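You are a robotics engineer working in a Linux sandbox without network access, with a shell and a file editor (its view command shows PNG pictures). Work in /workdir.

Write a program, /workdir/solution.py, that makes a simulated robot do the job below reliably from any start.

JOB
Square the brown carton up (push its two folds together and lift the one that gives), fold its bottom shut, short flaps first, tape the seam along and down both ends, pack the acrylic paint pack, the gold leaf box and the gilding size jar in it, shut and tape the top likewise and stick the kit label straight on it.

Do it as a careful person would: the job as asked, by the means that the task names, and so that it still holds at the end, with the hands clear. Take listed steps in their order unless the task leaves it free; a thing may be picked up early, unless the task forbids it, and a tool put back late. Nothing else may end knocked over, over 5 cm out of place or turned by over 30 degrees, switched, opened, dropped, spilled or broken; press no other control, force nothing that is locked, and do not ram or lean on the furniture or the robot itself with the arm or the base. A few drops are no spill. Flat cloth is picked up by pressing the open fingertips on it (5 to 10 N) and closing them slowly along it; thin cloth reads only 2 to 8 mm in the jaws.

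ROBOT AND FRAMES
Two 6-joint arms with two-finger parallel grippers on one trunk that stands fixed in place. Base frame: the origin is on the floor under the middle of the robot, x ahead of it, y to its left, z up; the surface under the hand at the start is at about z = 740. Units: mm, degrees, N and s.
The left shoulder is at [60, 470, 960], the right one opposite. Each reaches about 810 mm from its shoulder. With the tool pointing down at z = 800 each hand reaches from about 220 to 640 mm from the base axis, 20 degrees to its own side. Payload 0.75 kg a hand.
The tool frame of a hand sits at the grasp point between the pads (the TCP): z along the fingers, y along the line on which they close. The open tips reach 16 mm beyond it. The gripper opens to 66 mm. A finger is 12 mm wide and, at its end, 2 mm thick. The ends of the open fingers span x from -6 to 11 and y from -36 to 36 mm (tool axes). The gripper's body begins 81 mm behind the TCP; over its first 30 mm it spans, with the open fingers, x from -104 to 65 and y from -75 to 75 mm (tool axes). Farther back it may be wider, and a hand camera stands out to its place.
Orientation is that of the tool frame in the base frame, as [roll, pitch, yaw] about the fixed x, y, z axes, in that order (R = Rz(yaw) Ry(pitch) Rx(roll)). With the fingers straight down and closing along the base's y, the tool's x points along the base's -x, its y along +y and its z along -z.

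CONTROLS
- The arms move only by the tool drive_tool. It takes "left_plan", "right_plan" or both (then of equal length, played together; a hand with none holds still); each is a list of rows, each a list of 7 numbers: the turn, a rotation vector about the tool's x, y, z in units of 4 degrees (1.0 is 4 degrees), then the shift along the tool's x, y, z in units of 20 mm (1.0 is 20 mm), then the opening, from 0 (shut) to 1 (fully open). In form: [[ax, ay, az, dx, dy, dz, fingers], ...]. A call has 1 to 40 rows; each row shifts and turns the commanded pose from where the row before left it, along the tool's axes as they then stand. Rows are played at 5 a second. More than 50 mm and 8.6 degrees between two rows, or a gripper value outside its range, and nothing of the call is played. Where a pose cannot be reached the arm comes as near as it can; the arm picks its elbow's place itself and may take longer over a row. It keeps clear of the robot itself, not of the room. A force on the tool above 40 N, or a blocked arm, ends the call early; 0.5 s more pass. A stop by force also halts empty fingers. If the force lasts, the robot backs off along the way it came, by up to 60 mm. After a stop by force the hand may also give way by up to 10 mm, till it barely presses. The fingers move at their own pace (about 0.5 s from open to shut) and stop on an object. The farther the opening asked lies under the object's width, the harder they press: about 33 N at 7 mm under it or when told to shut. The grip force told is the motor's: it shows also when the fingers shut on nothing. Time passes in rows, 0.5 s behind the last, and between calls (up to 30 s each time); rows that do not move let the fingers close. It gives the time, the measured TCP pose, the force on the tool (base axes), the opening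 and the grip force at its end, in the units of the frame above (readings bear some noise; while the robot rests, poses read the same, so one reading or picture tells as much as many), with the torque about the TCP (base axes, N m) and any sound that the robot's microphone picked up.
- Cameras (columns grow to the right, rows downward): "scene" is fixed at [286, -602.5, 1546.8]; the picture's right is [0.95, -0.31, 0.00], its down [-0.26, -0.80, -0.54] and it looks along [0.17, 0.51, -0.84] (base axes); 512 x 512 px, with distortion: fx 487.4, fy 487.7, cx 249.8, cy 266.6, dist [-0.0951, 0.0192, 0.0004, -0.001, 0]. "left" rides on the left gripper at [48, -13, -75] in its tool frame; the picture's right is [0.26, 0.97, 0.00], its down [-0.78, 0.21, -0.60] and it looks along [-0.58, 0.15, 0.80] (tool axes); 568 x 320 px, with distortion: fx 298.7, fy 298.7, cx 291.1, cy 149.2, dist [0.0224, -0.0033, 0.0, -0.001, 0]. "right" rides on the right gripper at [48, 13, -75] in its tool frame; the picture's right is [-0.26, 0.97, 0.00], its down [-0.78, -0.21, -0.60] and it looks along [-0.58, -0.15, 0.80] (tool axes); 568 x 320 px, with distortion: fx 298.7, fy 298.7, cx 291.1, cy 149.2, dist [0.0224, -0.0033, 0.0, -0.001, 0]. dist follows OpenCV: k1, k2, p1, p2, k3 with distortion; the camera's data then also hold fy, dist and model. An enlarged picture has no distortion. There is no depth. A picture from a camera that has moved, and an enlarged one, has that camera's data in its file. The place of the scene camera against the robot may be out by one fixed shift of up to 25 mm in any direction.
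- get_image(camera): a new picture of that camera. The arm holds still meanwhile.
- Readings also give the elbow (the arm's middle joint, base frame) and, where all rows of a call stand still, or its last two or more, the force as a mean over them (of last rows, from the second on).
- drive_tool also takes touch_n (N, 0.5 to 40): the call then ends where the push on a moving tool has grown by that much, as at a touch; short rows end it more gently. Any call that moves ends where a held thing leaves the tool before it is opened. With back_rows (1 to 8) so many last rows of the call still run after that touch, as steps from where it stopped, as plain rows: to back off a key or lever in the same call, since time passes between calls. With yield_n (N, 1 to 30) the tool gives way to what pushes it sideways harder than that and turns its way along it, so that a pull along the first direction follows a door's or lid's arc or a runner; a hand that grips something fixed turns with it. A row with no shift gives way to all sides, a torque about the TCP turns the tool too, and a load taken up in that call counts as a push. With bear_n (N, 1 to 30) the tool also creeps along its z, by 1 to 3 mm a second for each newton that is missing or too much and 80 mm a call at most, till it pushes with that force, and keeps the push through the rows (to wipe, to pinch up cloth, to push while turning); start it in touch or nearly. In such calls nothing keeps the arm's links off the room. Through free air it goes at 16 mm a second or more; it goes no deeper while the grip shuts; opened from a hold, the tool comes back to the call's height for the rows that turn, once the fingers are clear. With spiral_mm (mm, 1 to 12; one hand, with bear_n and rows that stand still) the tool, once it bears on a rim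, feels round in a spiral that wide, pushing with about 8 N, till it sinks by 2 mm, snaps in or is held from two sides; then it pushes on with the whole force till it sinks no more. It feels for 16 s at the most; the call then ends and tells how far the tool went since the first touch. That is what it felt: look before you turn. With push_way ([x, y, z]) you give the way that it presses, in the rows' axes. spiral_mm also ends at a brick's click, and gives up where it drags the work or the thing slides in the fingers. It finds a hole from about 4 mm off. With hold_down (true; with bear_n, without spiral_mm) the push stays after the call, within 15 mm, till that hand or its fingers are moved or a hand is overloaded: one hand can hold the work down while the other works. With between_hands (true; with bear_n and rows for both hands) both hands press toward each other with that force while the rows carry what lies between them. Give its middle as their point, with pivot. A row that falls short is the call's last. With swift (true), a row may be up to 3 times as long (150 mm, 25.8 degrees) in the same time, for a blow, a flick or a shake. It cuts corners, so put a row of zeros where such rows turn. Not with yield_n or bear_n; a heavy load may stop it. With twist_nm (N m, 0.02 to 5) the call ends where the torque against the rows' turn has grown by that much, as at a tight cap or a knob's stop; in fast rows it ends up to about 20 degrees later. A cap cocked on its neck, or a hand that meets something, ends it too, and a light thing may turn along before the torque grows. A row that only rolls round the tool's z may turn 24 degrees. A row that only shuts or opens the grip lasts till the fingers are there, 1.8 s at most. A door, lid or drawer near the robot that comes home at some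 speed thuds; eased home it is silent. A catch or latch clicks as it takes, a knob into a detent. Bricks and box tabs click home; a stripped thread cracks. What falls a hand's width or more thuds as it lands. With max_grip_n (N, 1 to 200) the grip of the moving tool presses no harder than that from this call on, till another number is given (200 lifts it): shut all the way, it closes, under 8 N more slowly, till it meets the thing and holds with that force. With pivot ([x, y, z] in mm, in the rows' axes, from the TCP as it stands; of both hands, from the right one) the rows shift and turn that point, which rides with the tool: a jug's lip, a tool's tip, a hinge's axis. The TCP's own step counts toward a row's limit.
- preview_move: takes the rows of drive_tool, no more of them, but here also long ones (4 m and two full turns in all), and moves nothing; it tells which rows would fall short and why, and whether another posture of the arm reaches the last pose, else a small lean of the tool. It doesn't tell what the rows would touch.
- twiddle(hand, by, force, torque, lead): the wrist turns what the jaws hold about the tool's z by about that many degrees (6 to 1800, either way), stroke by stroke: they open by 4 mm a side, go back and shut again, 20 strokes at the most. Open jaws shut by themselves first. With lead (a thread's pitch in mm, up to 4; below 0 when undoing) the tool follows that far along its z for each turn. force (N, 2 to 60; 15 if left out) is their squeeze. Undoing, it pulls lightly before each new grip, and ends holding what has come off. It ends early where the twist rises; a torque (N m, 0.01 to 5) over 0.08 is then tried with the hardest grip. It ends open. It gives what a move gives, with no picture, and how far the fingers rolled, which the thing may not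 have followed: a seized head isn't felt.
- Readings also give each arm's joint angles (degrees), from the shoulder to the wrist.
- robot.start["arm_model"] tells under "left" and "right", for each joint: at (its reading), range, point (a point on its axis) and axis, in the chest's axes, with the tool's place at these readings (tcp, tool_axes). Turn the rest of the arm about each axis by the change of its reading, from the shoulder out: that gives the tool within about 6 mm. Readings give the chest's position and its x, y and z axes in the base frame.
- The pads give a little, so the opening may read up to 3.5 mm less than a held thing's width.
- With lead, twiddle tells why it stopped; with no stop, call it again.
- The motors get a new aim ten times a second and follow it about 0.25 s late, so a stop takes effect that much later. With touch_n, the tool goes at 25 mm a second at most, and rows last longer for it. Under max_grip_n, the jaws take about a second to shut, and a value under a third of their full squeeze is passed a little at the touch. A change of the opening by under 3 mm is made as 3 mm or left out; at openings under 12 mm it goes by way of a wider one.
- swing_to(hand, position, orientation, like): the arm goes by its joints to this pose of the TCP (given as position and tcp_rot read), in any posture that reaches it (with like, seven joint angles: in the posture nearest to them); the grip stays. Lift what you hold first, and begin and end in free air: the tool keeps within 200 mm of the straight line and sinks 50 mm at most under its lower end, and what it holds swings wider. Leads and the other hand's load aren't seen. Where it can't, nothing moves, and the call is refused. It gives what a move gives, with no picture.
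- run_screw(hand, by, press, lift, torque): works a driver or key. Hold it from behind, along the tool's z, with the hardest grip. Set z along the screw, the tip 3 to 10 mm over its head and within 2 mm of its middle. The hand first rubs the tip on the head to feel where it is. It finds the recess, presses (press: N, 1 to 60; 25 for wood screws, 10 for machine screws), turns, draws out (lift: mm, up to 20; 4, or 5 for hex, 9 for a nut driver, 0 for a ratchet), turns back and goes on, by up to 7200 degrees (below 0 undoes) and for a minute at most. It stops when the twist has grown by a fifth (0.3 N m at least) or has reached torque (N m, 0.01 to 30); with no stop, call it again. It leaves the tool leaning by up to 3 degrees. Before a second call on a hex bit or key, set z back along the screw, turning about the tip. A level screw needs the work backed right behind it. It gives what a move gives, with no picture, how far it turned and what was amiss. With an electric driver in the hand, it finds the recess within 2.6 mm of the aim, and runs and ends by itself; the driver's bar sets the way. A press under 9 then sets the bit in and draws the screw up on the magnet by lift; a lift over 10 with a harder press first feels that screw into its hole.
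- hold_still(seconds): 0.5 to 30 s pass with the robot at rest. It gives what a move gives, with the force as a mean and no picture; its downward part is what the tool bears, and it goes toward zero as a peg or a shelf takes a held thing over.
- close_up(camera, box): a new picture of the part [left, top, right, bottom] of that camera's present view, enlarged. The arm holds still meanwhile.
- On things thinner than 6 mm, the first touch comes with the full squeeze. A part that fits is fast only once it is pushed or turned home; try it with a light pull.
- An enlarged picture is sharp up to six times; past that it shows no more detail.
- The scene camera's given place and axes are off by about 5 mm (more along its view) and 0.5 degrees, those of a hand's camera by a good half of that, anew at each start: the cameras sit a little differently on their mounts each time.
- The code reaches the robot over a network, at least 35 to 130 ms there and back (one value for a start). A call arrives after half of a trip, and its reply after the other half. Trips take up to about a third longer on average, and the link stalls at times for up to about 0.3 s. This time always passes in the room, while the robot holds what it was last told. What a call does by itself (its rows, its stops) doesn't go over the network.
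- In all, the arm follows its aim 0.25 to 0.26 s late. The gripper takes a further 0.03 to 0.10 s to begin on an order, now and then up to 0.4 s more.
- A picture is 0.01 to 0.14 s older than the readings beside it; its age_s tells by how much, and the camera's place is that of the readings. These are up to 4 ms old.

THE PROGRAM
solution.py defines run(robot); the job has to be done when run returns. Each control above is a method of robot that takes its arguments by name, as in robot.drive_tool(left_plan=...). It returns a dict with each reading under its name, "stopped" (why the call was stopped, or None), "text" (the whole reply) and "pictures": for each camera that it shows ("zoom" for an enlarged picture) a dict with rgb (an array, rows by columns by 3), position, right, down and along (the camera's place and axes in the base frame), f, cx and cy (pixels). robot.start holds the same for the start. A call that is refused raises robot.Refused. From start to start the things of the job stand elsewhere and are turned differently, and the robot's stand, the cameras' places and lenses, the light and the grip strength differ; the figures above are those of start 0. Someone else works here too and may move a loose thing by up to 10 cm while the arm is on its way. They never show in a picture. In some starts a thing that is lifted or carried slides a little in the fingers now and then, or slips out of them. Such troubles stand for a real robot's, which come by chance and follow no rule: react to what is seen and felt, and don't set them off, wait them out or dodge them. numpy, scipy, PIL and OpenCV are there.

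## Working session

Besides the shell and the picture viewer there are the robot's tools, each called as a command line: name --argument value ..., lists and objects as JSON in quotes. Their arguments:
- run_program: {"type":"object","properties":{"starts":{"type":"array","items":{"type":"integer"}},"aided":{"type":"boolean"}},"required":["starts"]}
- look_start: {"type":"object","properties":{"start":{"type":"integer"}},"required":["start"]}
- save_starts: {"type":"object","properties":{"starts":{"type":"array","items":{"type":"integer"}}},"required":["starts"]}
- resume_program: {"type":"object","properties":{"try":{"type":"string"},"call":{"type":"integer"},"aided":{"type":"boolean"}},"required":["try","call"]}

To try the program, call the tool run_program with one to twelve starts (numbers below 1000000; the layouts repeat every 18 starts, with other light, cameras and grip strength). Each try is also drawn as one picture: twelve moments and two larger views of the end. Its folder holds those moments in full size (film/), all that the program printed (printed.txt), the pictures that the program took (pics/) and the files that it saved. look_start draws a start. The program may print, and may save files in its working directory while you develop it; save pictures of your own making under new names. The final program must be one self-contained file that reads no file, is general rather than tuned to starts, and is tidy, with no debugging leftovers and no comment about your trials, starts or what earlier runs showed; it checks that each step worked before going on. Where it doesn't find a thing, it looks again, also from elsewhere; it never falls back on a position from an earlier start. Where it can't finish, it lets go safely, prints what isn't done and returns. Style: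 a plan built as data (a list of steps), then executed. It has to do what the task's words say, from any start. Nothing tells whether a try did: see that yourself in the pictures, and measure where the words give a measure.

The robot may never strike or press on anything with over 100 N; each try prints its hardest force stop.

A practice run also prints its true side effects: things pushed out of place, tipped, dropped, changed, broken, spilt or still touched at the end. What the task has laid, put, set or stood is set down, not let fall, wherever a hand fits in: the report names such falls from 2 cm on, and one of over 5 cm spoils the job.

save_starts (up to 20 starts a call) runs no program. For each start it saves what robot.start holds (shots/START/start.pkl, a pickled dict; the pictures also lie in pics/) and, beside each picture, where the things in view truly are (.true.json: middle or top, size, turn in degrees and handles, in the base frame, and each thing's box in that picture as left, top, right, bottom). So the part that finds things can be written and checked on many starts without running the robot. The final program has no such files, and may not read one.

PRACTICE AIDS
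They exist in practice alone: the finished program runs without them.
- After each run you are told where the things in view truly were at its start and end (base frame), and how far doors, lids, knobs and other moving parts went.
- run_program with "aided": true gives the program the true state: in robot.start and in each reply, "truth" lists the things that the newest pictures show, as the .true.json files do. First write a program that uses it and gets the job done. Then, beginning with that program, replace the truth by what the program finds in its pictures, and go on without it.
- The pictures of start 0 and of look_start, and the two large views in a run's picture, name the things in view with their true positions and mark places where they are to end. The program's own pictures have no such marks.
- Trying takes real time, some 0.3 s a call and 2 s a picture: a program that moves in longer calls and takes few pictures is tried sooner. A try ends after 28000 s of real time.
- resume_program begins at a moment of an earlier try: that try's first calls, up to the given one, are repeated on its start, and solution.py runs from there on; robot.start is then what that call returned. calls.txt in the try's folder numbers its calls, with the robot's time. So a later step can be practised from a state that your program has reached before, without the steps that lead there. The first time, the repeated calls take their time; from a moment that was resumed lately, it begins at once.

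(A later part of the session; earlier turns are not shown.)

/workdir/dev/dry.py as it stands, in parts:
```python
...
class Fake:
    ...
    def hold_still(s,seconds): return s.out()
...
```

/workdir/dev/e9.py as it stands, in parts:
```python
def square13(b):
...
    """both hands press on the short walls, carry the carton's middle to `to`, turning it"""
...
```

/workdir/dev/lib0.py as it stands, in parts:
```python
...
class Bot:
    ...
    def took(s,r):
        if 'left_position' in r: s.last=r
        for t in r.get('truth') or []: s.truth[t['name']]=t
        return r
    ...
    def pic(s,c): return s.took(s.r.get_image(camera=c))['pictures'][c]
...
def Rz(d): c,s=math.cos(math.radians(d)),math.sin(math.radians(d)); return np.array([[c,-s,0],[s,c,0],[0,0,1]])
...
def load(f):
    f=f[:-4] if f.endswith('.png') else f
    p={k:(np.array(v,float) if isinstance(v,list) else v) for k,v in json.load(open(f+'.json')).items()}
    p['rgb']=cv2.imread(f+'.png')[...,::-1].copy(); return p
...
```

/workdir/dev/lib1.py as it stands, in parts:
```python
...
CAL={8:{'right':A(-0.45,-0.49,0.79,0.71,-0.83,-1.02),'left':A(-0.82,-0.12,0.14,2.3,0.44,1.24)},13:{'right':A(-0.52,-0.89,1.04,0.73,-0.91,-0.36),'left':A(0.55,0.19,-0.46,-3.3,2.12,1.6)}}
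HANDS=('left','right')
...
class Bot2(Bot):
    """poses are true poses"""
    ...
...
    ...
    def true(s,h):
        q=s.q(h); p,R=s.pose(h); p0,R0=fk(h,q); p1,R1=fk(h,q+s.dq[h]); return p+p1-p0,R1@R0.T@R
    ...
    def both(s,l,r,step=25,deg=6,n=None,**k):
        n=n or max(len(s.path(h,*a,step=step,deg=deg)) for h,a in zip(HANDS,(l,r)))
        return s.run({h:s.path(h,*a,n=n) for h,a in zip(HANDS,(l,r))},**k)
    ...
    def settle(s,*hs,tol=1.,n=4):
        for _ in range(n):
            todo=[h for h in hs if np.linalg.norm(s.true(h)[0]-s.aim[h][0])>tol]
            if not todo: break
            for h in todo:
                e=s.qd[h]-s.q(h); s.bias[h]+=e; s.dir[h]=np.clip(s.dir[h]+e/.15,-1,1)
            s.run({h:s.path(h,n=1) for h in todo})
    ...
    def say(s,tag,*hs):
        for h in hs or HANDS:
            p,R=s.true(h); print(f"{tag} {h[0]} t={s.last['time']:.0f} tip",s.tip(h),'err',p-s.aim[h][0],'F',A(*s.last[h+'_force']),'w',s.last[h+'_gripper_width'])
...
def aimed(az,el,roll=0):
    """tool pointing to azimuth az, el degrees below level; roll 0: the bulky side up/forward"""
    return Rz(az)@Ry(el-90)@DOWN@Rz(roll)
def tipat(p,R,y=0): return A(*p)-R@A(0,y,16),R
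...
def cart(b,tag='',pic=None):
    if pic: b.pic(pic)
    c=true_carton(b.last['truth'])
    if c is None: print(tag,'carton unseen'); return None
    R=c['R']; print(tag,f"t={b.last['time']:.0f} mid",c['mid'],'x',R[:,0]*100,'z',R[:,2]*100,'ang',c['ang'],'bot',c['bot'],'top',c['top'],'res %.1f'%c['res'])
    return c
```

```bash
cd /workdir; cat dev/lib1.py; cat dev/gun0.py; cat dev/e9.py
```

```text
def joints(h,q):
    s=SG[h]; ax=[s*Z]; pt=[SH[h]]; R=Rz(s*q[0]); ax.append(R@Y); pt.append(SH[h]); R=R@Ry(q[1]); e=SH[h]+R@A(59.55,0,300); ax.append(R@Y); pt.append(e)
    R=R@Ry(q[2]); w=e+R@A(0,0,300); ax.append(s*R@Z); pt.append(w); R=R@Rz(s*q[3]); ax.append(R@Y); pt.append(w); R=R@Ry(q[4]); ax.append(s*R@Z); pt.append(w); R=R@Rz(s*q[5])
    return np.array(ax),np.array(pt),R,w+R@A(0,0,199.8)
def grav(h,q):
    ax,pt,R,p=joints(h,q)
    ms=[(1,.79,pt[1]*.3+pt[2]*.7),(2,.32,pt[2]*.65+pt[3]*.35),(3,.41,pt[2]*.15+pt[3]*.85),(4,.12,pt[3]+R@A(0,0,45)),(5,.85,pt[3]+R@A(-12,0,105))]
    return np.array([sum(ax[j]@np.cross((c-pt[j])/1e3,A(0,0,-9.81*m)) for k,m,c in ms if k>=j) for j in range(6)])
def ikn(h,p,R,near):
    best=None
    for f in(False,True):
        q=ik(h,p,R,f)
        if q is None: return None
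        q[[3,5]]+=360*np.round((near-q)[[3,5]]/360)
        if best is None or np.abs(q-near).sum()<np.abs(best-near).sum(): best=q
    return best
SAG=A(0,.145,.125,.5,.35,0); FRIC=A(.18,.65,.4,.12,.12,.25)
CAL={8:{'right':A(-0.45,-0.49,0.79,0.71,-0.83,-1.02),'left':A(-0.82,-0.12,0.14,2.3,0.44,1.24)},13:{'right':A(-0.52,-0.89,1.04,0.73,-0.91,-0.36),'left':A(0.55,0.19,-0.46,-3.3,2.12,1.6)}}
HANDS=('left','right')
COMP=A(.66,.115,.126,.4,.7,2.7)
class Bot2(Bot):
    """poses are true poses"""
    def __init__(s,robot,cal,state=None):
        Bot.__init__(s,robot); s.dq=cal; s.took(robot.start)
        s.qd={h:s.q(h) for h in HANDS}; s.dir={h:np.zeros(6) for h in HANDS}; s.bias={h:np.zeros(6) for h in HANDS}
        s.aim={h:s.true(h) for h in HANDS}; s.calls=0; s.force={h:np.zeros(3) for h in HANDS}; s.rec=[]; s.point={h:A(0,0,16) for h in HANDS}; s.com={h:A(0,0,0) for h in HANDS}; s.weight={h:0 for h in HANDS}
        if state: s.__dict__.update(state)
    def state(s): return {k:getattr(s,k) for k in('qd','dir','bias','aim','cmd','g','force','point','com','weight')}
    def q(s,h):
        q=np.delete(s.last[h+'_joint angles'],2); r=ikn(h,*s.pose(h),q)
        return r if r is not None and np.abs(r-q).max()<.3 else q
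    def true(s,h):
        q=s.q(h); p,R=s.pose(h); p0,R0=fk(h,q); p1,R1=fk(h,q+s.dq[h]); return p+p1-p0,R1@R0.T@R
    def solve(s,h,p,R):
        q=ikn(h,p,R,s.qd[h]+s.dq[h])
        if not okq(q): raise RuntimeError(f'unreachable {h} {p} {R[:,2]} {q}')
        return q-s.dq[h]
    def command(s,h,p,R):
        q=s.solve(h,p,R); s.dir[h]=np.clip(s.dir[h]+(q-s.qd[h])/.15,-1,1); s.qd[h]=q; s.aim[h]=(p,R)
        ax,pt,R,p=joints(h,q); tau=np.cross(ax,(p+R@s.point[h]-pt)/1e3)@s.force[h]+np.cross(ax,(p+R@s.com[h]-pt)/1e3)@Z*s.weight[h]
        return fk(h,q-SAG*grav(h,q)+FRIC*s.dir[h]+s.bias[h]+COMP*tau)
    def path(s,h,p=None,R=None,g=None,step=25,deg=6,n=None): return s.line(h,p,R,g,step,deg,n,start=s.aim[h])
    def run(s,paths,**k):
        r=s.play({h:[(*s.command(h,p,R),g) for p,R,g in v] for h,v in paths.items()},**k)
        s.rec.append({h:dict(q=s.q(h),qc=ikn(h,*s.cmd[h],s.q(h)),qd=s.qd[h],F=A(*r[h+'_force']),T=A(*r[h+'_wrist_torque']),ff=s.force[h].copy()) for h in HANDS})
        if r['stopped']:
            for h in paths: s.aim[h]=s.true(h); s.qd[h]=s.q(h)
        return r
    def go(s,h,p=None,R=None,g=None,step=25,deg=6,n=None,**k): return s.run({h:s.path(h,p,R,g,step,deg,n)},**k)
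    def both(s,l,r,step=25,deg=6,n=None,**k):
        n=n or max(len(s.path(h,*a,step=step,deg=deg)) for h,a in zip(HANDS,(l,r)))
        return s.run({h:s.path(h,*a,n=n) for h,a in zip(HANDS,(l,r))},**k)
    def jump(s,h,p,R,flip=None):
        qs=[q for q in(ik(h,p,R,f) for f in((False,True) if flip is None else (flip,))) if okq(q,2)]
        if not qs: raise RuntimeError(f'unreachable {h} {p} {ik(h,p,R)}')
        q=min(qs,key=lambda q:abs(q[3])+.3*abs(q[5]))-s.dq[h]
        s.dir[h]=np.clip(q-s.qd[h],-1,1); s.qd[h]=q; s.bias[h]*=0
        return s.swing(h,*s.command(h,A(*p),R),like=[float(x) for x in np.insert(q,2,0)])
    def settle(s,*hs,tol=1.,n=4):
        for _ in range(n):
            todo=[h for h in hs if np.linalg.norm(s.true(h)[0]-s.aim[h][0])>tol]
            if not todo: break
            for h in todo:
                e=s.qd[h]-s.q(h); s.bias[h]+=e; s.dir[h]=np.clip(s.dir[h]+e/.15,-1,1)
            s.run({h:s.path(h,n=1) for h in todo})
    def tip(s,h): p,R=s.true(h); return p+16*R[:,2]
    def say(s,tag,*hs):
        for h in hs or HANDS:
            p,R=s.true(h); print(f"{tag} {h[0]} t={s.last['time']:.0f} tip",s.tip(h),'err',p-s.aim[h][0],'F',A(*s.last[h+'_force']),'w',s.last[h+'_gripper_width'])
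    def box(s,tag=''):
        T=s.truth; c=T.get('brown carton'); f=lambda n:T.get('brown carton '+n,{}).get('now','-')
        print(tag,'CARTON',c and (c['centre'],c['yaw'],c['tilt']),'walls',[f(w+' wall') for w in WALLS[1:]],'bot',[f(w+' bottom flap') for w in WALLS],'top',[f(w+' top flap') for w in WALLS])
def aimed(az,el,roll=0):
    """tool pointing to azimuth az, el degrees below level; roll 0: the bulky side up/forward"""
    return Rz(az)@Ry(el-90)@DOWN@Rz(roll)
def tipat(p,R,y=0): return A(*p)-R@A(0,y,16),R
def kabsch(P,Q):
    a,b=P.mean(0),Q.mean(0); U,_,Vt=np.linalg.svd((Q-b).T@(P-a)); R=U@np.diag([1,1,np.linalg.det(U@Vt)])@Vt
    return b-R@a,R
def true_carton(things):
    T={t['name']:t for t in things}; g=lambda n:T.get('brown carton'+n)
    an=[t['now'] if w!='back' else 180-t['now'] for w in WALLS[1:] if (t:=g(f' {w} wall'))]
    fl={e:[(g(f' {w} {e} flap') or {}).get('now',np.nan) for w in WALLS] for e in('top','bottom')}
    ang=an[0] if an else 90.
    C=carton(np.zeros(3),np.eye(3),ang,np.nan_to_num(fl['bottom']),np.nan_to_num(fl['top']))[0]; P,Q=[],[]
    for i,w in enumerate(WALLS):
        for j,n in enumerate((f' {w} wall' if i else '',f' {w} bottom flap',f' {w} top flap')):
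            if g(n): P.append(C[3*i+j]); Q.append(g(n)['centre'])
    if len(P)<3: return None
    p,R=kabsch(np.array(P),np.array(Q,float))
    return dict(p=p,R=R,ang=ang,top=A(*fl['top']),bot=A(*fl['bottom']),mid=p+R@A(75*math.cos(math.radians(ang)),75*math.sin(math.radians(ang)),0),res=np.abs(np.array(P)@R.T+p-Q).max())

def looker(b,h,C,T,g=1,jump=True,lifts=(0,12,20),low=755):
    best=None; C,T=A(*C),A(*T)
    for roll in range(0,360,15):
        for lift in lifts:
            a=unit(T-C); p,R=cam_pose(h,C,T,turn(a,roll)@(Z if abs(a[2])<.9 else X),lift)
            for f in(False,True):
                q=ik(h,p,R,f)
                if okq(q,5) and (hand_points(1)@R.T+p)[:,2].min()>low:
                    c=abs(q[3])*.5+abs(q[5])*.3-lift*3
                    if best is None or c<best[0]: best=(c,p,R,f)
    _,p,R,f=best; b.jump(h,p,R,f)
    if b.g[h]!=g: b.go(h,g=g,n=2)
def fixed(b,h,pic):
    tp,tR=b.true(h); rp,rR=b.pose(h); Q=tR@rR.T
    return dict(pic,position=tp+Q@(pic['position']-rp),right=Q@pic['right'],down=Q@pic['down'],along=Q@pic['along'])
def resumed(robot,cal,grip=None):
    b=Bot2(robot,cal)
    for h in HANDS: b.g[h]=0 if b.last[h+'_grip_force']>5 or b.last[h+'_gripper_width']<3 else b.g[h]
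    b.run({h:b.path(h,n=1) for h in HANDS},touch_n=.5) if 0 else None
    return b
def cart(b,tag='',pic=None):
    if pic: b.pic(pic)
    c=true_carton(b.last['truth'])
    if c is None: print(tag,'carton unseen'); return None
    R=c['R']; print(tag,f"t={b.last['time']:.0f} mid",c['mid'],'x',R[:,0]*100,'z',R[:,2]*100,'ang',c['ang'],'bot',c['bot'],'top',c['top'],'res %.1f'%c['res'])
    return c
ROLLER=A(141,-50,1); BLADE=A(129.5,-23.5,1)
def gun_grip(u=-32,el=65,w=-22.5): return tipat(A(u,-18,w),aimed(0,el))
def gun_axes(az,ang):
    """travel toward azimuth az; ang: angle of u from the travel direction, counted upward (-90: hanging)"""
    s=Rz(az)@X; u=s*math.cos(math.radians(ang))+Z*math.sin(math.radians(ang)); w=np.cross(Z,s); return np.column_stack([u,np.cross(w,u),w])
def gun_at(roller,Rg,grip): return A(*roller)+Rg@(grip[0]-ROLLER),Rg@grip[1]
def gunsay(b,tag,grip):
    g=b.truth.get('red tape gun'); p,R=b.true('right'); Rg=R@grip[1].T; c=p-Rg@grip[0]
    print(tag,'roller',c+Rg@ROLLER,'w',b.last['right_gripper_width'],'F',b.last['right_force'],'T',b.last['right_wrist_torque'],'slip',g and (Rg.T@(g['centre']-c),Rg.T@(g['handles'][0]-c)-A(-94,-18,0)), b.last.get('sound') or '')
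def square13(b):
    RL=aimed(-80,54,80); RR=aimed(80,54,-80)
    b.jump('left',*tipat((378,-10,900),RL),flip=True); b.jump('right',*tipat((368,-390,900),RR),flip=True)
    b.both((*tipat((390,-12,755),RL),0),(*tipat((390,-390,755),RR),0))
    b.pic('scene')
    b.settle(*HANDS)
    c=b.truth['brown carton']['centre'][1]
    pl,pr=A(390,c+105+1,742),A(385,c-255-1,750)
    b.both(tipat(pl+3*Y,RL),tipat(pr-3*Y,RR),n=4); b.settle(*HANDS,tol=.7)
    for F in(3,10,18,25):
        b.force['left']=A(0,-F,0); b.force['right']=A(0,F,0)
        r=b.both(tipat(pl,RL),tipat(pr,RR),n=2)
    def arc(th,out=0): t=math.radians(th); return A(pr[0],c-105-(150+out)*math.cos(t)-3,744.5+(150+out)*math.sin(t))
    for th,F in((4,25),(6,25),(11,18),(20,10),(30,6),(45,4),(60,3),(75,3),(88,3)):
        b.force['left']=A(0,-F,0); b.force['right']=A(0,F,0)
        b.both(tipat(pl,aimed(-80,54-max(0,th-40)*.17,80)),tipat(arc(th),RR),n=3)
    cart(b,'88')
    b.force['left']*=0
    b.force['right']=A(0,3,-10); b.go('right',*tipat(arc(88),RR),n=3)
    b.go('left',*tipat(pl+A(0,150,150),aimed(-80,44,80))); cart(b,'left off')
    for th,F in((100,10),(110,8),(120,6),(132,4)):
        b.force['right']=A(0,0,-F); b.go('right',*tipat(arc(th),RR),n=3); cart(b,th)
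    b.took(b.r.hold_still(seconds=8)); cart(b,'held')
    b.force['right']*=0
    b.run({'right':[(*tipat(arc(th,1+(132-th)*.1),RR),0) for th in range(130,75,-4)]}); cart(b,'rel')
    b.go('right',*tipat(arc(80,3)+A(0,-60,40),RR))
def squeeze_turn(b,c,grab,to,yaw,pitch,el0=0,el1=0,roll=0,F=8,g=.75,clear=915):
    """both hands press on the short walls, carry the carton's middle to `to`, turning it"""
    R=c['R']; e=R[:,0]*np.sign(R[1,0]); az=math.degrees(math.atan2(e[1],e[0])); half=105+3.5/math.sin(math.radians(c['ang'])); grab=grab*(R@Rz(c['ang'])@X)
    e=Rz(az)@X; mid=c['mid']
    def hands(m,Q,el,gap):
        out=[]
        for s in(1,-1):
            Rh=Q@aimed(az+(180 if s>0 else 0),el,-s*roll); out.append((*tipat(m+Q@(grab+s*e*(half+gap)),Rh),g))
        return out
    I=np.eye(3)
    for h,(p,R,_) in zip(HANDS,hands(mid+A(0,0,100),I,el0,50)): b.jump(h,p,R)
    b.both(*hands(mid,I,el0,15)); b.settle(*HANDS,tol=1.5)
    b.both(*hands(mid,I,el0,0),n=3)
    def push(Q,f): b.force['left']=-f*(Q@e); b.force['right']=f*(Q@e)
    push(I,F); b.both(*hands(mid,I,el0,0),n=3); cart(b,'held'); b.say('held')
    up=A(mid[0],mid[1],clear); b.both(*hands(up,I,0,0),step=15); cart(b,'up')
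    for k in(.25,.5,.75,1):
        Q=Rz(yaw*k)@turn(e,pitch*k); push(Q,F); b.both(*hands(up+(A(to[0],to[1],clear)-up)*min(1,2*k),Q,0,0)); cart(b,k)
    b.both(*hands(A(*to),Q,0,0),step=10); cart(b,'down')
    push(Q,0); b.both(*hands(A(*to),Q,0,0),n=2); b.both(*hands(A(*to),Q,0,40)); cart(b,'off')
def run(robot):
    b=Bot2(robot,CAL[13])
    square13(b)
    c=cart(b,'squared','scene')
    if c['ang']<10: c=dict(c,ang=90,mid=A(410,-128,818))
    squeeze_turn(b,c,40,(345,-70,865.5),0,90)
    cart(b,'end','scene')
    pickle.dump(b.state(),open('state.pkl','wb'))
```

```bash
cd /workdir; cat dev/vis0.py; cat dev/dry.py; cat dev/e7.py; cat dev/mk.sh; cat dev/sheet.py
```

```text
from scipy.optimize import least_squares
L,W,HS,HL,FL,TH=210.,150.,94.,101.,75.,3.5
FW={'long':204.,'short':142.}
WALLS=('front','right','back','left')
def carton(p,R,ang,top=(0,0,0,0),bot=(0,0,0,0),dims=None):
    """panels (centre, axes, half sizes); frame: origin mid of the front wall's inner face, x along it to the right, y into the carton, z to the top"""
    L_,W_,HS_,HL_,FL_,TH_,FWL,FWS=dims if dims is not None else (L,W,HS,HL,FL,TH,FW['long'],FW['short'])
    d=A(math.cos(math.radians(ang)),math.sin(math.radians(ang)),0)
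    c=[A(-L_/2,0,0),A(L_/2,0,0),A(L_/2,0,0)+W_*d,A(-L_/2,0,0)+W_*d]
    C,Ax,S=[],[],[]
    for i in range(4):
        a,b=c[i],c[(i+1)%4]; t=unit(b-a); n=np.cross(t,Z); m=(a+b)/2
        h=(HS_ if i%2 else HL_)/2; w=(FWS if i%2 else FWL)/2
        C.append(m+n*TH_/2); Ax.append(np.column_stack([t,n,Z])); S.append(((W_ if i%2 else L_)/2,TH_/2,h))
        for s,f in((1,top[i]),(-1,bot[i])):
            f=math.radians(f); e=s*Z*math.cos(f)-n*math.sin(f); o=n*math.cos(f)+s*Z*math.sin(f)
            C.append(m+s*h*Z+e*FL_/2+o*TH_/2); Ax.append(np.column_stack([t,o,e])); S.append((w,TH_/2,FL_/2))
    return np.array(C)@R.T+p,R@np.array(Ax),np.array(S)
def flat_pose(c,yaw):
    x=Rz(yaw)@X; return A(c[0],c[1],740+TH),np.column_stack([x,Z,np.cross(x,Z)])
def hits(o,D,boxes):
    """distance along each ray D from o to each box (inf: missed)"""
    C,Ax,S=boxes
    oo=np.einsum('bij,bi->bj',Ax,o-C); dd=np.einsum('bij,ni->nbj',Ax,D); dd[np.abs(dd)<1e-9]=1e-9
    t1=(-S-oo)/dd; t2=(S-oo)/dd; lo=np.minimum(t1,t2).max(-1); hi=np.maximum(t1,t2).min(-1)
    return np.where((lo<=hi)&(lo>0),lo,np.inf)
def edge_samples(boxes,gap=12):
    I,U,T=[],[],[]
    for i,s in enumerate(boxes[2]):
        for k in range(3):
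            if s[k]<5: continue
            n=max(2,int(2*s[k]/gap)); j,l=[a for a in range(3) if a!=k]
            for a in(-1,1):
                for b in(-1,1):
                    u=np.zeros((n,3)); u[:,k]=(np.arange(n)+.5)/n*2-1; u[:,j]=a; u[:,l]=b
                    I+=[i]*n; U.append(u); T+=[k]*n
    return np.array(I),np.vstack(U),np.array(T)
def at(boxes,I,U): return boxes[0][I]+np.einsum('nij,nj->ni',boxes[1][I],U*boxes[2][I])
def outline(pic,boxes,gap=12):
    I,U,T=edge_samples(boxes,gap); P=at(boxes,I,U); o=pic['position']; D=P-o
    side=np.cross(boxes[1][I,:,T],D); side/=np.linalg.norm(side,axis=1)[:,None]
    side*=np.sign(np.einsum('ni,ni->n',side,P-boxes[0][I]))[:,None]
    keep=np.isinf(hits(o,D+side*.05,boxes).min(1))&np.isinf(hits(o,D+side*3,boxes).min(1))&(D@pic['along']>20)
    uv=project(pic,P); n=project(pic,P+side)-uv
    t=project(pic,P+boxes[1][I,:,T])-uv; m=np.stack([t[:,1],-t[:,0]],1); m/=np.linalg.norm(m,axis=1)[:,None]+1e-9
    m*=np.sign((m*n).sum(1))[:,None]
    H,Wd=pic['rgb'].shape[:2]; keep&=(uv>3).all(1)&(uv[:,0]<Wd-4)&(uv[:,1]<H-4)
    return I[keep],U[keep],uv[keep],m[keep]
def warm(rgb,sig=.8):
    f=cv2.GaussianBlur(rgb.astype(np.float32),(0,0),sig)
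    return (f[...,0]-f[...,2])/(f.sum(-1)+30)
def finger_mask(pic,h,g,grow=7):
    m=np.zeros(pic['rgb'].shape[:2],np.uint8); cam=dict(pic,position=CAM_P[h],right=CAM_R[h][:,0],down=CAM_R[h][:,1],along=CAM_R[h][:,2],dist=None)
    for s in(-1,1):
        o=33*g; P=[(x,s*(o+y),16) for x in(-6,7) for y in(0,2)]+[(x,s*(o+y),-48) for x in(-26,26) for y in(6,26)]
        cv2.fillConvexPoly(m,cv2.convexHull(np.round(project(cam,np.array(P))).astype(np.int32)),1)
    return cv2.dilate(m,np.ones((2*grow+1,2*grow+1),np.uint8))>0
def find_edges(f,mask,uv,n,r):
    s=np.arange(-r-3,r+3.01,.5); q=(uv[:,None]+n[:,None]*s[None,:,None]).astype(np.float32)
    v=cv2.remap(f,q[...,0],q[...,1],cv2.INTER_LINEAR,borderMode=cv2.BORDER_REPLICATE)
    bad=cv2.remap(mask.astype(np.uint8),q[...,0],q[...,1],cv2.INTER_NEAREST,borderValue=1)>0
    k=np.r_[np.ones(4),0,-np.ones(4)].astype(np.float32)/4
    g=cv2.filter2D(v,-1,k[None]); g[cv2.dilate(bad.astype(np.uint8),np.ones((1,7),np.uint8))>0]=0; g[:,:5]=0; g[:,-5:]=0
    j=np.argmax(g*(1-.4*(s/(r+3))**2),1).clip(1,len(s)-2); i=np.arange(len(j))
    a,b,c=g[i,j-1],g[i,j],g[i,j+1]; den=a-2*b+c
    off=s[j]+.5*np.clip(np.where(den<-1e-6,.5*(a-c)/np.minimum(den,-1e-6),0),-1,1)
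    return off,np.where((a>0)&(c>0),b,0)
def moved(pic,x,about=None):
    Q=Rot.from_rotvec(np.radians(x[3:6])).as_matrix(); c=pic['position'] if about is None else about
    return dict(pic,position=c+Q@(pic['position']-c)+x[:3],right=Q@pic['right'],down=Q@pic['down'],along=Q@pic['along'])
def locate_cam(pic,boxes,mask,radii=(40,25,12,6,3,2),sig=A(15,15,15,3,3,3)):
    f=warm(pic['rgb']); x=np.zeros(6)
    lin=cv2.GaussianBlur(pic['rgb'].astype(np.float32),(0,0),.6); lin=(lin[...,0]-lin[...,2])/400
    for r in radii:
        I,U,uv,n=outline(moved(pic,x),boxes,8); off,st=find_edges(f if r>3 else lin,mask,uv,n,r); ok=st>.04
        P=at(boxes,I,U)[ok]; tgt=(uv+n*off[:,None])[ok]; n=n[ok]; sc=max(.4,r/6)
        res=lambda x: np.r_[((project(moved(pic,x),P)-tgt)*n).sum(1)/sc,x/sig]
        s=least_squares(res,x,loss='cauchy'); x=s.x
    e=s.fun[:-6]*sc
    return x,np.linalg.inv(s.jac.T@s.jac),(np.abs(e)<1).sum(),len(ok),np.median(np.abs(e)),(I[ok],U[ok],tgt,n)
"""dry run of solution.py on an ideal arm: catches limits and crashes"""
import sys,pickle,json,numpy as np,runpy,os
G=runpy.run_path('/workdir/solution.py'); globals().update({k:v for k,v in G.items() if not k.startswith('__')})
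class Refused(Exception): pass
class Fake:
    Refused=Refused
    def __init__(s,n,start=None):
        s.start=pickle.load(open(f'/workdir/shots/{n}/start.pkl','rb')) if start is None else start
        T={}
        for c in('scene','left','right'):
            for t in json.load(open(f'/workdir/shots/{n}/pics/000_{c}.true.json'))['things']: T[t['name']]=t
        s.start['truth']=list(T.values()); s.r=dict(s.start); s.r['stopped']=None; s.n=0
        s.P={h:(A(*s.r[h+'_position']),rpy(s.r[h+'_tcp_rot'])) for h in('left','right')}
        s.q={h:np.delete(s.r[h+'_joint angles'],2) for h in s.P}
    def put(s,h,p,R,near=None):
        q=ikn(h,p,R,s.q[h] if near is None else near)
        if not okq(q): print('!! limit',h,p,q)
        elif near is None and np.abs(q-s.q[h]).max()>30: print('!! jump',h,p,s.q[h],q)
        if q is not None: s.q[h]=q
        s.P[h]=(p,R); s.r[h+'_position']=list(p); s.r[h+'_tcp_rot']=list(to_rpy(R)); s.r[h+'_joint angles']=list(np.insert(s.q[h],2,0))
    def out(s): s.n+=1; return dict(s.r)
    def swing_to(s,hand,position,orientation,like=None):
        s.put(hand,A(*position),rpy(orientation),np.delete(like,2) if like else s.q[hand]); return s.out()
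    def drive_tool(s,left_plan=None,right_plan=None,**k):
        for h,pl in(('left',left_plan),('right',right_plan)):
            for r in pl or []:
                p,R=s.P[h]; r=np.array(r)
                if not k.get('swift') and (np.linalg.norm(r[3:6])>2.5 or (np.linalg.norm(r[:3])>2.15 and np.abs(r[:2]).max()>0)): print('!! long row',h,r)
                s.put(h,p+R@r[3:6]*20,R@Rot.from_rotvec(np.radians(r[:3]*4)).as_matrix()); s.r[h+'_gripper_width']=66*r[6]
        return s.out()
    def get_image(s,camera): return s.out()
    def close_up(s,camera,box): return dict(s.out(),pictures={'zoom':s.r['pictures'][camera]})
    def hold_still(s,seconds): return s.out()
if __name__=='__main__':
    os.makedirs('/tmp/dry',exist_ok=True); os.chdir('/tmp/dry')
    f=Fake(int(sys.argv[1])); run(f); print('calls',f.n)
def take_gun(b,G,yaw,grip):
    Rg=Rz(yaw); p,R=G+Rg@grip[0],Rg@grip[1]
    b.jump('right',p-100*R[:,2],R); b.pic('right')
    b.go('right',p-10*R[:,2],R,.55); b.settle('right'); b.go('right',p,R); b.settle('right',n=1)
    b.go('right',g=0,n=3); gunsay(b,'shut',grip)
    b.weight['right']=4; b.com['right']=grip[1].T@(A(5,-10,0)-grip[0]); b.point['right']=grip[1].T@(ROLLER-grip[0])
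    b.go('right',p+A(0,0,40),step=10); b.go('right',p+A(0,0,220),step=20); gunsay(b,'up',grip)
def run(robot):
    b=Bot2(robot,CAL[13]); grip=gun_grip()
    b.jump('left',A(150,850,1020),down(70))
    take_gun(b,A(424,-516,769),10,grip); grip=(grip[0]-A(3,0,0),grip[1])
    az=180; s=Rz(az)@X
    b.go('right',*gun_at((440,-300,850),gun_axes(140,-70),grip))
    b.go('right',*gun_at((400,-125,850),gun_axes(az,-70),grip)); gunsay(b,'hang',grip)
    for a,F in((-50,12),(-90,15),(-120,10)):
        P=A(405,-125,750+12.5); Rg=gun_axes(az,a)
        b.go('right',*gun_at(P+40*Z,Rg,grip))
        b.go('right',*gun_at(P+5*Z,Rg,grip),step=10); b.settle('right'); gunsay(b,f'near {a}',grip)
        b.force['right']=A(0,0,-F); b.go('right',*gun_at(P,Rg,grip),n=3); b.took(robot.hold_still(seconds=2)); gunsay(b,'press',grip)
        b.go('right',*gun_at(P+50*s,Rg,grip),step=5); gunsay(b,'rolled',grip); b.box()
        b.force['right']*=0
        b.go('right',*gun_at(P+70*s+40*Z,Rg,grip),step=5); gunsay(b,'lifted',grip); b.box()
        b.go('right',*gun_at(P+70*s+60*Z-120*Y,Rg,grip),step=15); b.zoom('scene',[190,200,350,360]); b.box()
#!/bin/bash
cd /workdir/dev; cat "$@" > /workdir/solution.py
#!/usr/bin/env python3
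"""sheet.py out cols cellw files... : contact sheet"""
import sys,cv2,numpy as np,os
out,cols,w=sys.argv[1],int(sys.argv[2]),int(sys.argv[3]); fs=sys.argv[4:]
ims=[]
for f in fs:
    im=cv2.imread(f); s=w/im.shape[1]; im=cv2.resize(im,None,fx=s,fy=s,interpolation=cv2.INTER_AREA if s<1 else cv2.INTER_CUBIC)
    cv2.putText(im,os.path.basename(f)[:-4],(4,14),0,0.5,(0,255,255),1); ims.append(im)
rows=[]
for i in range(0,len(ims),cols):
    r=ims[i:i+cols]; h=max(x.shape[0] for x in r); c=np.zeros((h,w*cols,3),np.uint8)
    for j,x in enumerate(r): c[:x.shape[0],j*w:j*w+min(w,x.shape[1])]=x[:,:w]
    rows.append(c)
cv2.imwrite('/workdir/v/'+out+'.jpg',np.vstack(rows),[1,90])
```

```bash
cd /workdir; ls runs; ls runs/026_start13; cat runs/026_start13/printed.txt | tail -40; cat runs/026_start13/calls.txt | cut -c1-120 | tail -50; python -c "
import json
for t in json.load(open('shots/13/pics/000_scene.true.json'))['things']: print(t)
"
```

```text
002_start1
003_start0
004_start3
005_start3
006_start8
007_start13
007_start8
008_start8
009_start8
010_start13
011_start13
012_start13
013_start13
014_start13
015_start13
016_start13
017_start13
018_start13
019_start13
020_start13
021_start13
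022_start13
023_start13
024_start13
025_start13
026_start13
calls.txt
film
film.png
pics
printed.txt
solution.py
state.pkl
88 t=33 mid [ 408.2 -131.5  819.9] x [ -3.6 -99.9  -1. ] z [-99.9   3.6   0.2] ang 90.6 bot [0.1 nan 0.  0. ] top [ 0. -0.  0.  0.] res 1.1
left off t=37 mid [ 407.9 -130.9  818.7] x [  -3.  -100.    -0.1] z [-100.    3.   -0.] ang 90.2 bot [0.1 nan 0.  0. ] top [ 0.1 -0.   0.   0. ] res 1.1
100 t=38 mid [ 408.6 -115.8  817. ] x [ -3.2 -99.9  -0.2] z [-100.     3.2    0. ] ang 101.7 bot [0.1 nan 0.  0. ] top [ 0.1 -0.   0.   0. ] res 1.1
110 t=40 mid [ 408.8 -102.6  813. ] x [ -3.2 -99.9   0.3] z [-100.     3.2   -0. ] ang 112.2 bot [0.1 nan 0.  0.2] top [ 0.1 -0.   0.   0. ] res 1.1
120 t=41 mid [409.  -91.5 807.3] x [  -2.9 -100.    -0. ] z [-100.     2.9    0. ] ang 122.0 bot [0.1 nan 0.  1. ] top [ 0.1 -0.   0.   0. ] res 1.2
132 t=42 mid [408.2 -84.9 800.4] x [ -3.8 -99.9  -2.2] z [-99.9   3.8  -0.8] ang 135.0 bot [0.6 nan 0.  1.3] top [ 0.1 -0.  -2.8  6.1] res 0.8
held t=51 mid [410.1 -83.9 800.9] x [ -4.3 -99.9  -2.4] z [-99.9   4.3  -1. ] ang 135.0 bot [0.6 nan 0.  1.3] top [ 0.1 -0.  -3.1  6.5] res 0.8
rel t=54 mid [ 406.5 -130.1  818.6] x [ -5.2 -99.9  -0.1] z [-99.9   5.2  -0.2] ang 91.6 bot [0.7 nan 0.  1.4] top [ 0.1 -0.  -1.2  1.3] res 0.7
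squared t=55 mid [ 406.4 -130.1  818.6] x [ -5.2 -99.9  -0.1] z [-99.9   5.2  -0.1] ang 91.6 bot [0.7 nan 0.  1.4] top [ nan -0.  -1.2  1.3] res 0.7
held t=65 mid [ 409.1 -131.   818.8] x [ -5.7 -99.8   0.1] z [-99.8   5.7  -0.1] ang 89.8 bot [ nan -0.   0.   1.4] top [ 0.1 -0.  -1.2  1.3] res 1.2
held l t=65 tip [415.3 -17.6 859. ] err [3.1 3.  0.4] F [-8.1 19.1  6.6] w 49.3
held r t=65 tip [ 402.7 -240.6  858.1] err [ 1.7 -3.2 -0.5] F [ -5.2 -13.3   2.9] w 49.7
up t=67 mid [ 409.7 -130.   912.8] x [ -5.4 -99.8   2.8] z [-99.9   5.4  -0.4] ang 87.5 bot [ 0.7 -0.   0.   1.4] top [ 0.2 -0.  -1.2  1.3] res 1.1
0.25 t=68 mid [ 379.1 -101.   913.7] x [ -4.2 -99.9   2. ] z [-92.4   4.6  38. ] ang 87.5 bot [ 0.7 -0.   0.   1.4] top [ 0.2 -0.  -1.2  1.3] res 1.2
0.5 t=70 mid [349.3 -71.5 914.3] x [ -3.4 -99.9   0.7] z [-70.7   2.9  70.6] ang 88.2 bot [ 0.7 -0.   0.   1.4] top [ 0.2 -0.  -1.2  1.3] res 1.0
0.75 t=71 mid [350.2 -69.4 914.4] x [ -5.7 -99.8  -0.8] z [-38.4   1.5  92.3] ang 90.0 bot [ 0.7 -0.   0.   1.4] top [ 0.2 -0.  -1.2  1.2] res 1.0
1 t=73 mid [351.5 -69.8 913.8] x [ -6.4 -99.8  -0.9] z [ -0.4  -0.9 100. ] ang 90.5 bot [ 0.7 -0.   0.   1.4] top [ 0.2 -0.  -1.2  1.2] res 1.2
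down t=74 mid [353.5 -71.1 881.7] x [-12.  -99.3  -0. ] z [24.3 -3.  97. ] ang 93.8 bot [ nan -0.   0.   1.4] top [ 1.2 -0.   0.1  1.4] res 0.8
off t=76 mid [354.3 -70.9 881.4] x [-12.2 -99.2  -0.1] z [24.1 -3.1 97. ] ang 93.7 bot [ nan -0.   0.   1.4] top [ 1.2 -0.   1.3  1.6] res 0.9
end t=76 mid [354.3 -70.9 881.4] x [-12.2 -99.2  -0.1] z [24.1 -3.1 97. ] ang 93.7 bot [ nan -0.   0.   1.4] top [ 1.2 -0.   1.3  1.6] res 0.9
3 9.2 s drive_tool
4 9.3 s get_image
5 10.2 s drive_tool
6 11.0 s drive_tool
7 11.9 s drive_tool
8 12.8 s drive_tool
9 14.2 s drive_tool
10 15.2 s drive_tool
11 16.0 s drive_tool
12 16.8 s drive_tool
13 17.7 s drive_tool
14 18.7 s drive_tool
15 19.8 s drive_tool
16 20.8 s drive_tool
17 21.8 s drive_tool
18 23.1 s drive_tool
19 24.3 s drive_tool
20 25.8 s drive_tool
21 27.0 s drive_tool
22 28.3 s drive_tool
23 29.5 s drive_tool
24 30.8 s drive_tool
25 32.0 s drive_tool
26 33.3 s drive_tool
27 34.6 s drive_tool
28 37.1 s drive_tool
29 38.3 s drive_tool
30 39.6 s drive_tool
31 40.8 s drive_tool
32 42.1 s drive_tool
33 50.7 s hold_still
34 54.2 s drive_tool
35 55.4 s drive_tool
36 55.5 s get_image
37 57.2 s swing_to
38 59.0 s swing_to
39 60.6 s drive_tool
40 61.4 s drive_tool
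41 62.3 s drive_tool
42 63.5 s drive_tool
43 64.8 s drive_tool
44 66.8 s drive_tool
45 68.2 s drive_tool
46 69.7 s drive_tool
47 71.3 s drive_tool
48 72.8 s drive_tool
49 74.5 s drive_tool
50 75.5 s drive_tool
51 76.5 s drive_tool
52 76.7 s get_image
{'name': 'brown carton', 'centre': [410.0, -125.0, 742.0], 'size': [210.0, 101.0, 4.0], 'yaw': -90.0, 'tilt': 0, 'foot_top_z': [740.0, 743.0]}
{'name': 'acrylic paint pack', 'centre': [320.0, 199.0, 754.0], 'size': [110.0, 52.0, 28.0], 'yaw': 149.0, 'tilt': 0, 'foot_top_z': [740.0, 768.0], 'box': [171, 183, 220, 212]}
{'name': 'brown carton inside', 'top': [365.0, -125.0, 818.0], 'size': [198.0, 138.0], 'yaw': -90.0}
{'name': 'gold leaf box', 'centre': [301.0, 39.0, 756.0], 'size': [85.0, 50.0, 32.0], 'yaw': 50.0, 'tilt': 0, 'foot_top_z': [740.0, 772.0], 'box': [172, 219, 213, 258]}
{'name': 'gilding size jar', 'centre': [423.0, 211.0, 760.0], 'size': [48.0, 48.0, 41.0], 'yaw': 166.0, 'tilt': 0, 'foot_top_z': [740.0, 781.0], 'box': [226, 177, 244, 200]}
{'name': 'kit label', 'centre': [505.0, 90.0, 815.0], 'size': [76.0, 114.0, 0.0], 'yaw': -90.0, 'tilt': 0, 'foot_top_z': [814.0, 816.0], 'box': [251, 183, 306, 207]}
{'name': 'brown carton left bottom flap', 'centre': [325.0, -95.0, 748.0], 'handles': [[295.0, -119.0, 749.0]], 'moves': 'turns', 'axis': [0.0, -1.0, 0.03], 'pivot': [363.0, -95.0, 748.0], 'now': 0.0, 'shut_open': [90.0, 0.0], 'box': [190, 256, 234, 309]}
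{'name': 'brown carton front bottom flap', 'centre': [321.0, -125.0, 742.0], 'handles': [[291.0, -91.0, 742.0]], 'moves': 'turns', 'axis': [0.0, 1.0, 0.0], 'pivot': [359.0, -125.0, 742.0], 'now': 0.0, 'shut_open': [90.0, 0.0], 'box': [188, 261, 232, 311]}
{'name': 'brown carton left wall', 'centre': [410.0, -95.0, 748.0], 'moves': 'turns', 'axis': [-1.0, 0.0, 0.0], 'pivot': [410.0, -170.0, 749.0], 'now': 2.0, 'shut_open': [90.0, 0.0], 'box': [224, 251, 281, 304]}
{'name': 'brown carton back bottom flap', 'centre': [321.0, -275.0, 751.0], 'handles': [[292.0, -309.0, 751.0]], 'moves': 'turns', 'axis': [0.0, -1.0, 0.0], 'pivot': [359.0, -275.0, 751.0], 'now': 0.0, 'shut_open': [90.0, 0.0], 'box': [194, 306, 251, 407]}
{'name': 'brown carton back wall', 'centre': [410.0, -275.0, 751.0], 'moves': 'turns', 'axis': [-1.0, 0.0, 0.0], 'pivot': [410.0, -380.0, 749.0], 'now': 178.0, 'shut_open': [90.0, 0.0], 'box': [232, 298, 312, 401]}
{'name': 'brown carton right bottom flap', 'centre': [325.0, -305.0, 744.0], 'handles': [[295.0, -281.0, 744.0]], 'moves': 'turns', 'axis': [0.0, 1.0, -0.03], 'pivot': [363.0, -305.0, 744.0], 'now': -0.0, 'shut_open': [90.0, 0.0], 'box': [207, 400, 251, 408]}
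{'name': 'brown carton left top flap', 'centre': [495.0, -95.0, 748.0], 'handles': [[525.0, -95.0, 748.0]], 'moves': 'turns', 'axis': [0.0, 1.0, -0.03], 'pivot': [457.0, -95.0, 748.0], 'now': 0.0, 'shut_open': [90.0, 0.0], 'box': [267, 247, 318, 298]}
{'name': 'label feeder', 'centre': [531.0, 90.0, 777.0], 'size': [120.0, 118.0, 75.0], 'yaw': -90.0, 'tilt': 0, 'foot_top_z': [740.0, 815.0], 'box': [260, 178, 320, 236]}
{'name': 'brown carton front top flap', 'centre': [499.0, -125.0, 742.0], 'handles': [[529.0, -125.0, 742.0]], 'moves': 'turns', 'axis': [0.0, -1.0, 0.0], 'pivot': [461.0, -125.0, 742.0], 'now': 0.0, 'shut_open': [90.0, 0.0], 'box': [284, 248, 318, 299]}
{'name': 'brown carton right wall', 'centre': [410.0, -305.0, 744.0], 'moves': 'turns', 'axis': [-1.0, 0.0, 0.0], 'pivot': [410.0, -230.0, 743.0], 'now': 2.0, 'shut_open': [90.0, 0.0], 'box': [253, 392, 309, 402]}
```

```bash
cd /workdir; python - <<'E'
s=open('dev/e9.py').read()
open('dev/steps0.py','w').write(s[:s.index('def run(robot)')])
E
cat > dev/e10.py <<'E'
def upright(c):
    R=c['R']; e=R[:,0]*np.sign(R[1,0]); az=math.degrees(math.atan2(e[1],e[0])); return c['mid'],az
def fold_pair(b,c,half,hz,az,r,angles,el0,el1,Fmax,g=0,hold=0):
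    m=c['mid']; e=Rz(az)@X
    def hands(th,out=0,rr=r):
        t=math.radians(th); o=[]
        for s in(1,-1):
            d=-s*e*math.sin(t)+Z*math.cos(t); n=s*e*math.cos(t)+Z*math.sin(t)
            P=m+s*e*half+hz*Z+rr*d+(3.5+out)*n
            o.append((*tipat(P,aimed(az+(180 if s>0 else 0),el0+(el1-el0)*min(1,max(0,th)/110))),g))
        return o
    return hands
def run(robot):
    b=Bot2(robot,CAL[13])
    square13(b)
    c=cart(b,'squared','scene')
    squeeze_turn(b,c,40,(345,-120,865.5),0,90)
    c=cart(b,'stood','scene'); m,az=upright(c); e=Rz(az)@X
    H=fold_pair(b,c,105,47,az,40,None,25,62,5)
    b.both(*H(0,35)); b.both(*H(0,8)); b.settle(*HANDS); cart(b,'near')
    for th in(0,10,20,30,45,60,75,90,105,120,130,140):
        t=math.radians(th); F=min(4,th*.1)
        for h,s in zip(HANDS,(1,-1)): b.force[h]=-F*(s*e*math.cos(t)+Z*math.sin(t))
        b.both(*H(th,3),n=3); cart(b,th)
    b.say('in'); b.pic('scene')
    for i in range(3): b.took(robot.hold_still(seconds=3)); cart(b,'hold')
    for h in HANDS: b.force[h]*=0
    for th in(120,100,80,60): b.both(*H(th,5),n=3); cart(b,th)
    b.both(*H(45,50)); cart(b,'end','scene')
    pickle.dump(b.state(),open('state.pkl','wb'))
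E
dev/mk.sh lib0.py vis0.py lib1.py gun0.py steps0.py e10.py; python dev/dry.py 13 | grep -E '!!|rror|calls'
```

```text
Traceback (most recent call last):
  File "/workdir/dev/dry.py", line 36, in <module>
    f=Fake(int(sys.argv[1])); run(f); print('calls',f.n)
                              ~~~^^^
  File "/workdir/solution.py", line 389, in run
    squeeze_turn(b,c,40,(345,-120,865.5),0,90)
    ~~~~~~~~~~~~^^^^^^^^^^^^^^^^^^^^^^^^^^^^^^
  File "/workdir/solution.py", line 365, in squeeze_turn
    b.both(*hands(mid,I,el0,0),n=3)
    ~~~~~~^^^^^^^^^^^^^^^^^^^^^^^^^
  File "/workdir/solution.py", line 251, in both
    return s.run({h:s.path(h,*a,n=n) for h,a in zip(HANDS,(l,r))},**k)
           ~~~~~^^^^^^^^^^^^^^^^^^^^^^^^^^^^^^^^^^^^^^^^^^^^^^^^^^^^^^
  File "/workdir/solution.py", line 243, in run
    r=s.play({h:[(*s.command(h,p,R),g) for p,R,g in v] for h,v in paths.items()},**k)
                   ~~~~~~~~~^^^^^^^
  File "/workdir/solution.py", line 238, in command
    q=s.solve(h,p,R); s.dir[h]=np.clip(s.dir[h]+(q-s.qd[h])/.15,-1,1); s.qd[h]=q; s.aim[h]=(p,R)
  File "/workdir/solution.py", line 235, in solve
    if not okq(q): raise RuntimeError(f'unreachable {h} {p} {R[:,2]} {q}')
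                   ^^^^^^^^^^^^^^^^^^^^^^^^^^^^^^^^^^^^^^^^^^^^^^^^^^^^^^^
RuntimeError: unreachable left [410.1 -18.7 747.6] [-0. -1. -0.] [ 39.5  70.1  79.6 -54.6 -71.3  24.4]
```

run_program --starts '[13]' --aided true

```text
start 13: the program ran to its end; ended at 115 s after 77 calls; force stops 0; side effects: none; picture: runs/027_start13/film.png
truly, at the start (base frame, mm): brown carton middle [410.0, -125.0, 742.0], turned -90.0 degrees; acrylic paint pack middle [320.0, 199.0, 754.0], turned 149.0 degrees; brown carton inside top [365.0, -125.0, 818.0], turned -90.0 degrees; gold leaf box middle [301.0, 39.0, 756.0], turned 50.0 degrees; gilding size jar middle [423.0, 211.0, 760.0], turned 166.0 degrees; kit label middle [505.0, 90.0, 815.0], turned -90.0 degrees; brown carton left bottom flap middle [325.0, -95.0, 748.0], turned to 0.0 degrees (shut 90.0, open 0.0); brown carton front bottom flap middle [321.0, -125.0, 742.0], turned to 0.0 degrees (shut 90.0, open 0.0); brown carton left wall middle [410.0, -95.0, 748.0], turned to 2.0 degrees (shut 90.0, open 0.0); brown carton back bottom flap middle [321.0, -275.0, 751.0], turned to 0.0 degrees (shut 90.0, open 0.0); brown carton back wall middle [410.0, -275.0, 751.0], turned to 178.0 degrees (shut 90.0, open 0.0); brown carton right bottom flap middle [325.0, -305.0, 744.0], turned to -0.0 degrees (shut 90.0, open 0.0); brown carton left top flap middle [495.0, -95.0, 748.0], turned to 0.0 degrees (shut 90.0, open 0.0); label feeder middle [531.0, 90.0, 777.0], turned -90.0 degrees; brown carton front top flap middle [499.0, -125.0, 742.0], turned to 0.0 degrees (shut 90.0, open 0.0); brown carton right wall middle [410.0, -305.0, 744.0], turned to 2.0 degrees (shut 90.0, open 0.0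)
truly, at the end (base frame, mm): brown carton middle [273.0, -108.0, 866.0], turned -97.0 degrees; acrylic paint pack middle [320.0, 199.0, 754.0], turned 149.0 degrees; gilding size jar middle [423.0, 211.0, 760.0], turned 166.0 degrees; kit label middle [505.0, 90.0, 815.0], turned -90.0 degrees; brown carton right bottom flap middle [341.0, -191.0, 928.0], turned to 66.7 degrees (shut 90.0, open 0.0); brown carton left bottom flap middle [357.0, -51.0, 922.0], turned to 77.1 degrees (shut 90.0, open 0.0); brown carton left wall middle [362.0, -14.0, 866.0], turned to 88.5 degrees (shut 90.0, open 0.0); brown carton right wall middle [336.0, -226.0, 866.0], turned to 88.5 degrees (shut 90.0, open 0.0); brown carton back bottom flap middle [425.0, -131.0, 955.0], turned to -0.4 degrees (shut 90.0, open 0.0); brown carton front bottom flap middle [274.0, -109.0, 955.0], turned to 1.3 degrees (shut 90.0, open 0.0); brown carton back wall middle [425.0, -131.0, 866.0], turned to 91.5 degrees (shut 90.0, open 0.0); brown carton left top flap middle [362.0, -15.0, 782.0], turned to 1.2 degrees (shut 90.0, open 0.0); brown carton right top flap middle [335.0, -226.0, 782.0], turned to -0.0 degrees (shut 90.0, open 0.0); brown carton front top flap middle [274.0, -109.0, 778.0], turned to 1.7 degrees (shut 90.0, open 0.0); brown carton back top flap middle [425.0, -131.0, 778.0], turned to -0.0 degrees (shut 90.0, open 0.0); label feeder middle [531.0, 90.0, 777.0], turned -90.0 degrees
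truly, parts that move: brown carton left bottom flap turns from 90 (shut) to 0 (open) degrees: 0 at the start, 0 to 128.8 on the way, 77.1 at the end; brown carton front bottom flap turns from 90 (shut) to 0 (open) degrees: 0 at the start, 0 to 1.3 on the way, 1.3 at the end; brown carton left wall turns from 90 (shut) to 0 (open) degrees: 2 at the start, 2 to 135 on the way, 88.5 at the end; brown carton back bottom flap turns from 90 (shut) to 0 (open) degrees: 0 at the start, -1 to 0 on the way, -0.4 at the end; brown carton back wall turns from 90 (shut) to 0 (open) degrees: 178 at the start, 45 to 178 on the way, 91.5 at the end; brown carton right bottom flap turns from 90 (shut) to 0 (open) degrees: -0 at the start, -0 to 111.6 on the way, 66.7 at the end; brown carton left top flap turns from 90 (shut) to 0 (open) degrees: 0 at the start, 0 to 7.3 on the way, 1.2 at the end; brown carton front top flap turns from 90 (shut) to 0 (open) degrees: 0 at the start, -0.7 to 1.7 on the way, 1.7 at the end
. ] ang 89.7 bot [ 1.3 36.3  0.  32.3] top [ 0.2 -0.  -0.2  1.2] res 0.8
60 t=90 mid [ 351.4 -121.6  866.1] x [ -6.9 -99.8  -0. ] z [ -0.1  -0.  100. ] ang 89.7 bot [ 1.3 55.6  0.  47.1] top [ 0.  -0.  -0.1  1.2] res 1.0
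75 t=91 mid [ 351.4 -121.6  866.1] x [ -6.9 -99.8  -0.1] z [ -0.1  -0.1 100. ] ang 89.7 bot [ 1.3 73.5  0.  66.4] top [-0.1 -0.   0.1  1.2] res 1.4
90 t=93 mid [ 351.5 -121.5  866. ] x [ -6.9 -99.8  -0. ] z [ -0.  -0. 100.] ang 89.7 bot [ 1.3 90.3  0.  86.5] top [-0.2 -0.   0.1  1.2] res 1.6
105 t=94 mid [ 351.4 -121.5  866. ] x [ -6.9 -99.8  -0. ] z [ -0.1   0.  100. ] ang 89.7 bot [  1.3 105.1   0.  101.4] top [-0.1 -0.   0.1  1.2] res 1.9
120 t=95 mid [ 352.2 -121.5  865.9] x [ -6.5 -99.8   0. ] z [ -0.   0. 100.] ang 89.5 bot [  1.3 108.   -0.3 109.6] top [-0.5 -0.   0.4  1.2] res 2.0
130 t=96 mid [ 352.3 -121.5  866. ] x [ -6.5 -99.8  -0. ] z [  0.1  -0.  100. ] ang 89.5 bot [  1.3 109.5  -0.5 110.6] top [-0.5 -0.   0.5  1.2] res 2.1
140 t=98 mid [ 352.4 -121.5  866. ] x [ -6.6 -99.8   0.1] z [  0.1   0.1 100. ] ang 89.5 bot [  1.3 110.9  -0.9 124.7] top [-0.7 -0.   0.6  1.2] res 2.4
in l t=98 tip [363.5 -45.4 902.6] err [ 6.6  1.3 15.6] F [ 3.6 -7.4  6.4] w 0.0
in r t=98 tip [ 358.6 -188.9  908.5] err [11.5  5.2 21.3] F [ 0.5  1.8 23.6] w 0.0
hold t=101 mid [ 352.4 -121.5  865.9] x [ -6.6 -99.8   0. ] z [  0.1   0.  100. ] ang 89.5 bot [  1.3 111.4  -1.  126.5] top [-0.7 -0.   0.6  1.2] res 2.1
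hold t=105 mid [ 352.5 -121.5  866. ] x [ -6.5 -99.8  -0. ] z [  0.1  -0.  100. ] ang 89.5 bot [  1.3 111.5  -1.  127.8] top [-0.7 -0.   0.6  1.2] res 2.3
hold t=109 mid [ 352.5 -121.5  865.9] x [ -6.5 -99.8   0. ] z [  0.1   0.  100. ] ang 89.5 bot [  1.3 111.6  -1.  128.8] top [-0.7 -0.   0.6  1.2] res 2.1
120 t=110 mid [ 355.3 -122.3  865.9] x [-10.2 -99.5  -0. ] z [ -0.1  -0.  100. ] ang 91.0 bot [  1.3 108.1  -0.5 127.2] top [-0.2 -0.   0.1  1.2] res 2.6
100 t=111 mid [ 350.1 -120.2  866. ] x [-12.8 -99.2  -0. ] z [ -0.   0. 100.] ang 88.6 bot [ 1.3 94.3 -0.4 99.6] top [ 1.3 -0.  -0.   1.2] res 1.9
80 t=112 mid [ 348.9 -119.8  866.1] x [-12.3 -99.2   0.1] z [  0.1   0.1 100. ] ang 88.5 bot [ 1.3 75.5 -0.4 83. ] top [ 1.7 -0.  -0.   1.2] res 1.3
60 t=114 mid [ 348.9 -119.9  866. ] x [-12.3 -99.2   0. ] z [  0.1   0.  100. ] ang 88.5 bot [ 1.3 66.7 -0.4 77.1] top [ 1.7 -0.  -0.   1.2] res 1.5
end t=115 mid [ 348.9 -119.9  866. ] x [-12.3 -99.2   0. ] z [  0.1   0.  100. ] ang 88.5 bot [ 1.3 66.7 -0.4 77.1] top [ 1.7 -0.  -0.   1.2] res 1.5
```

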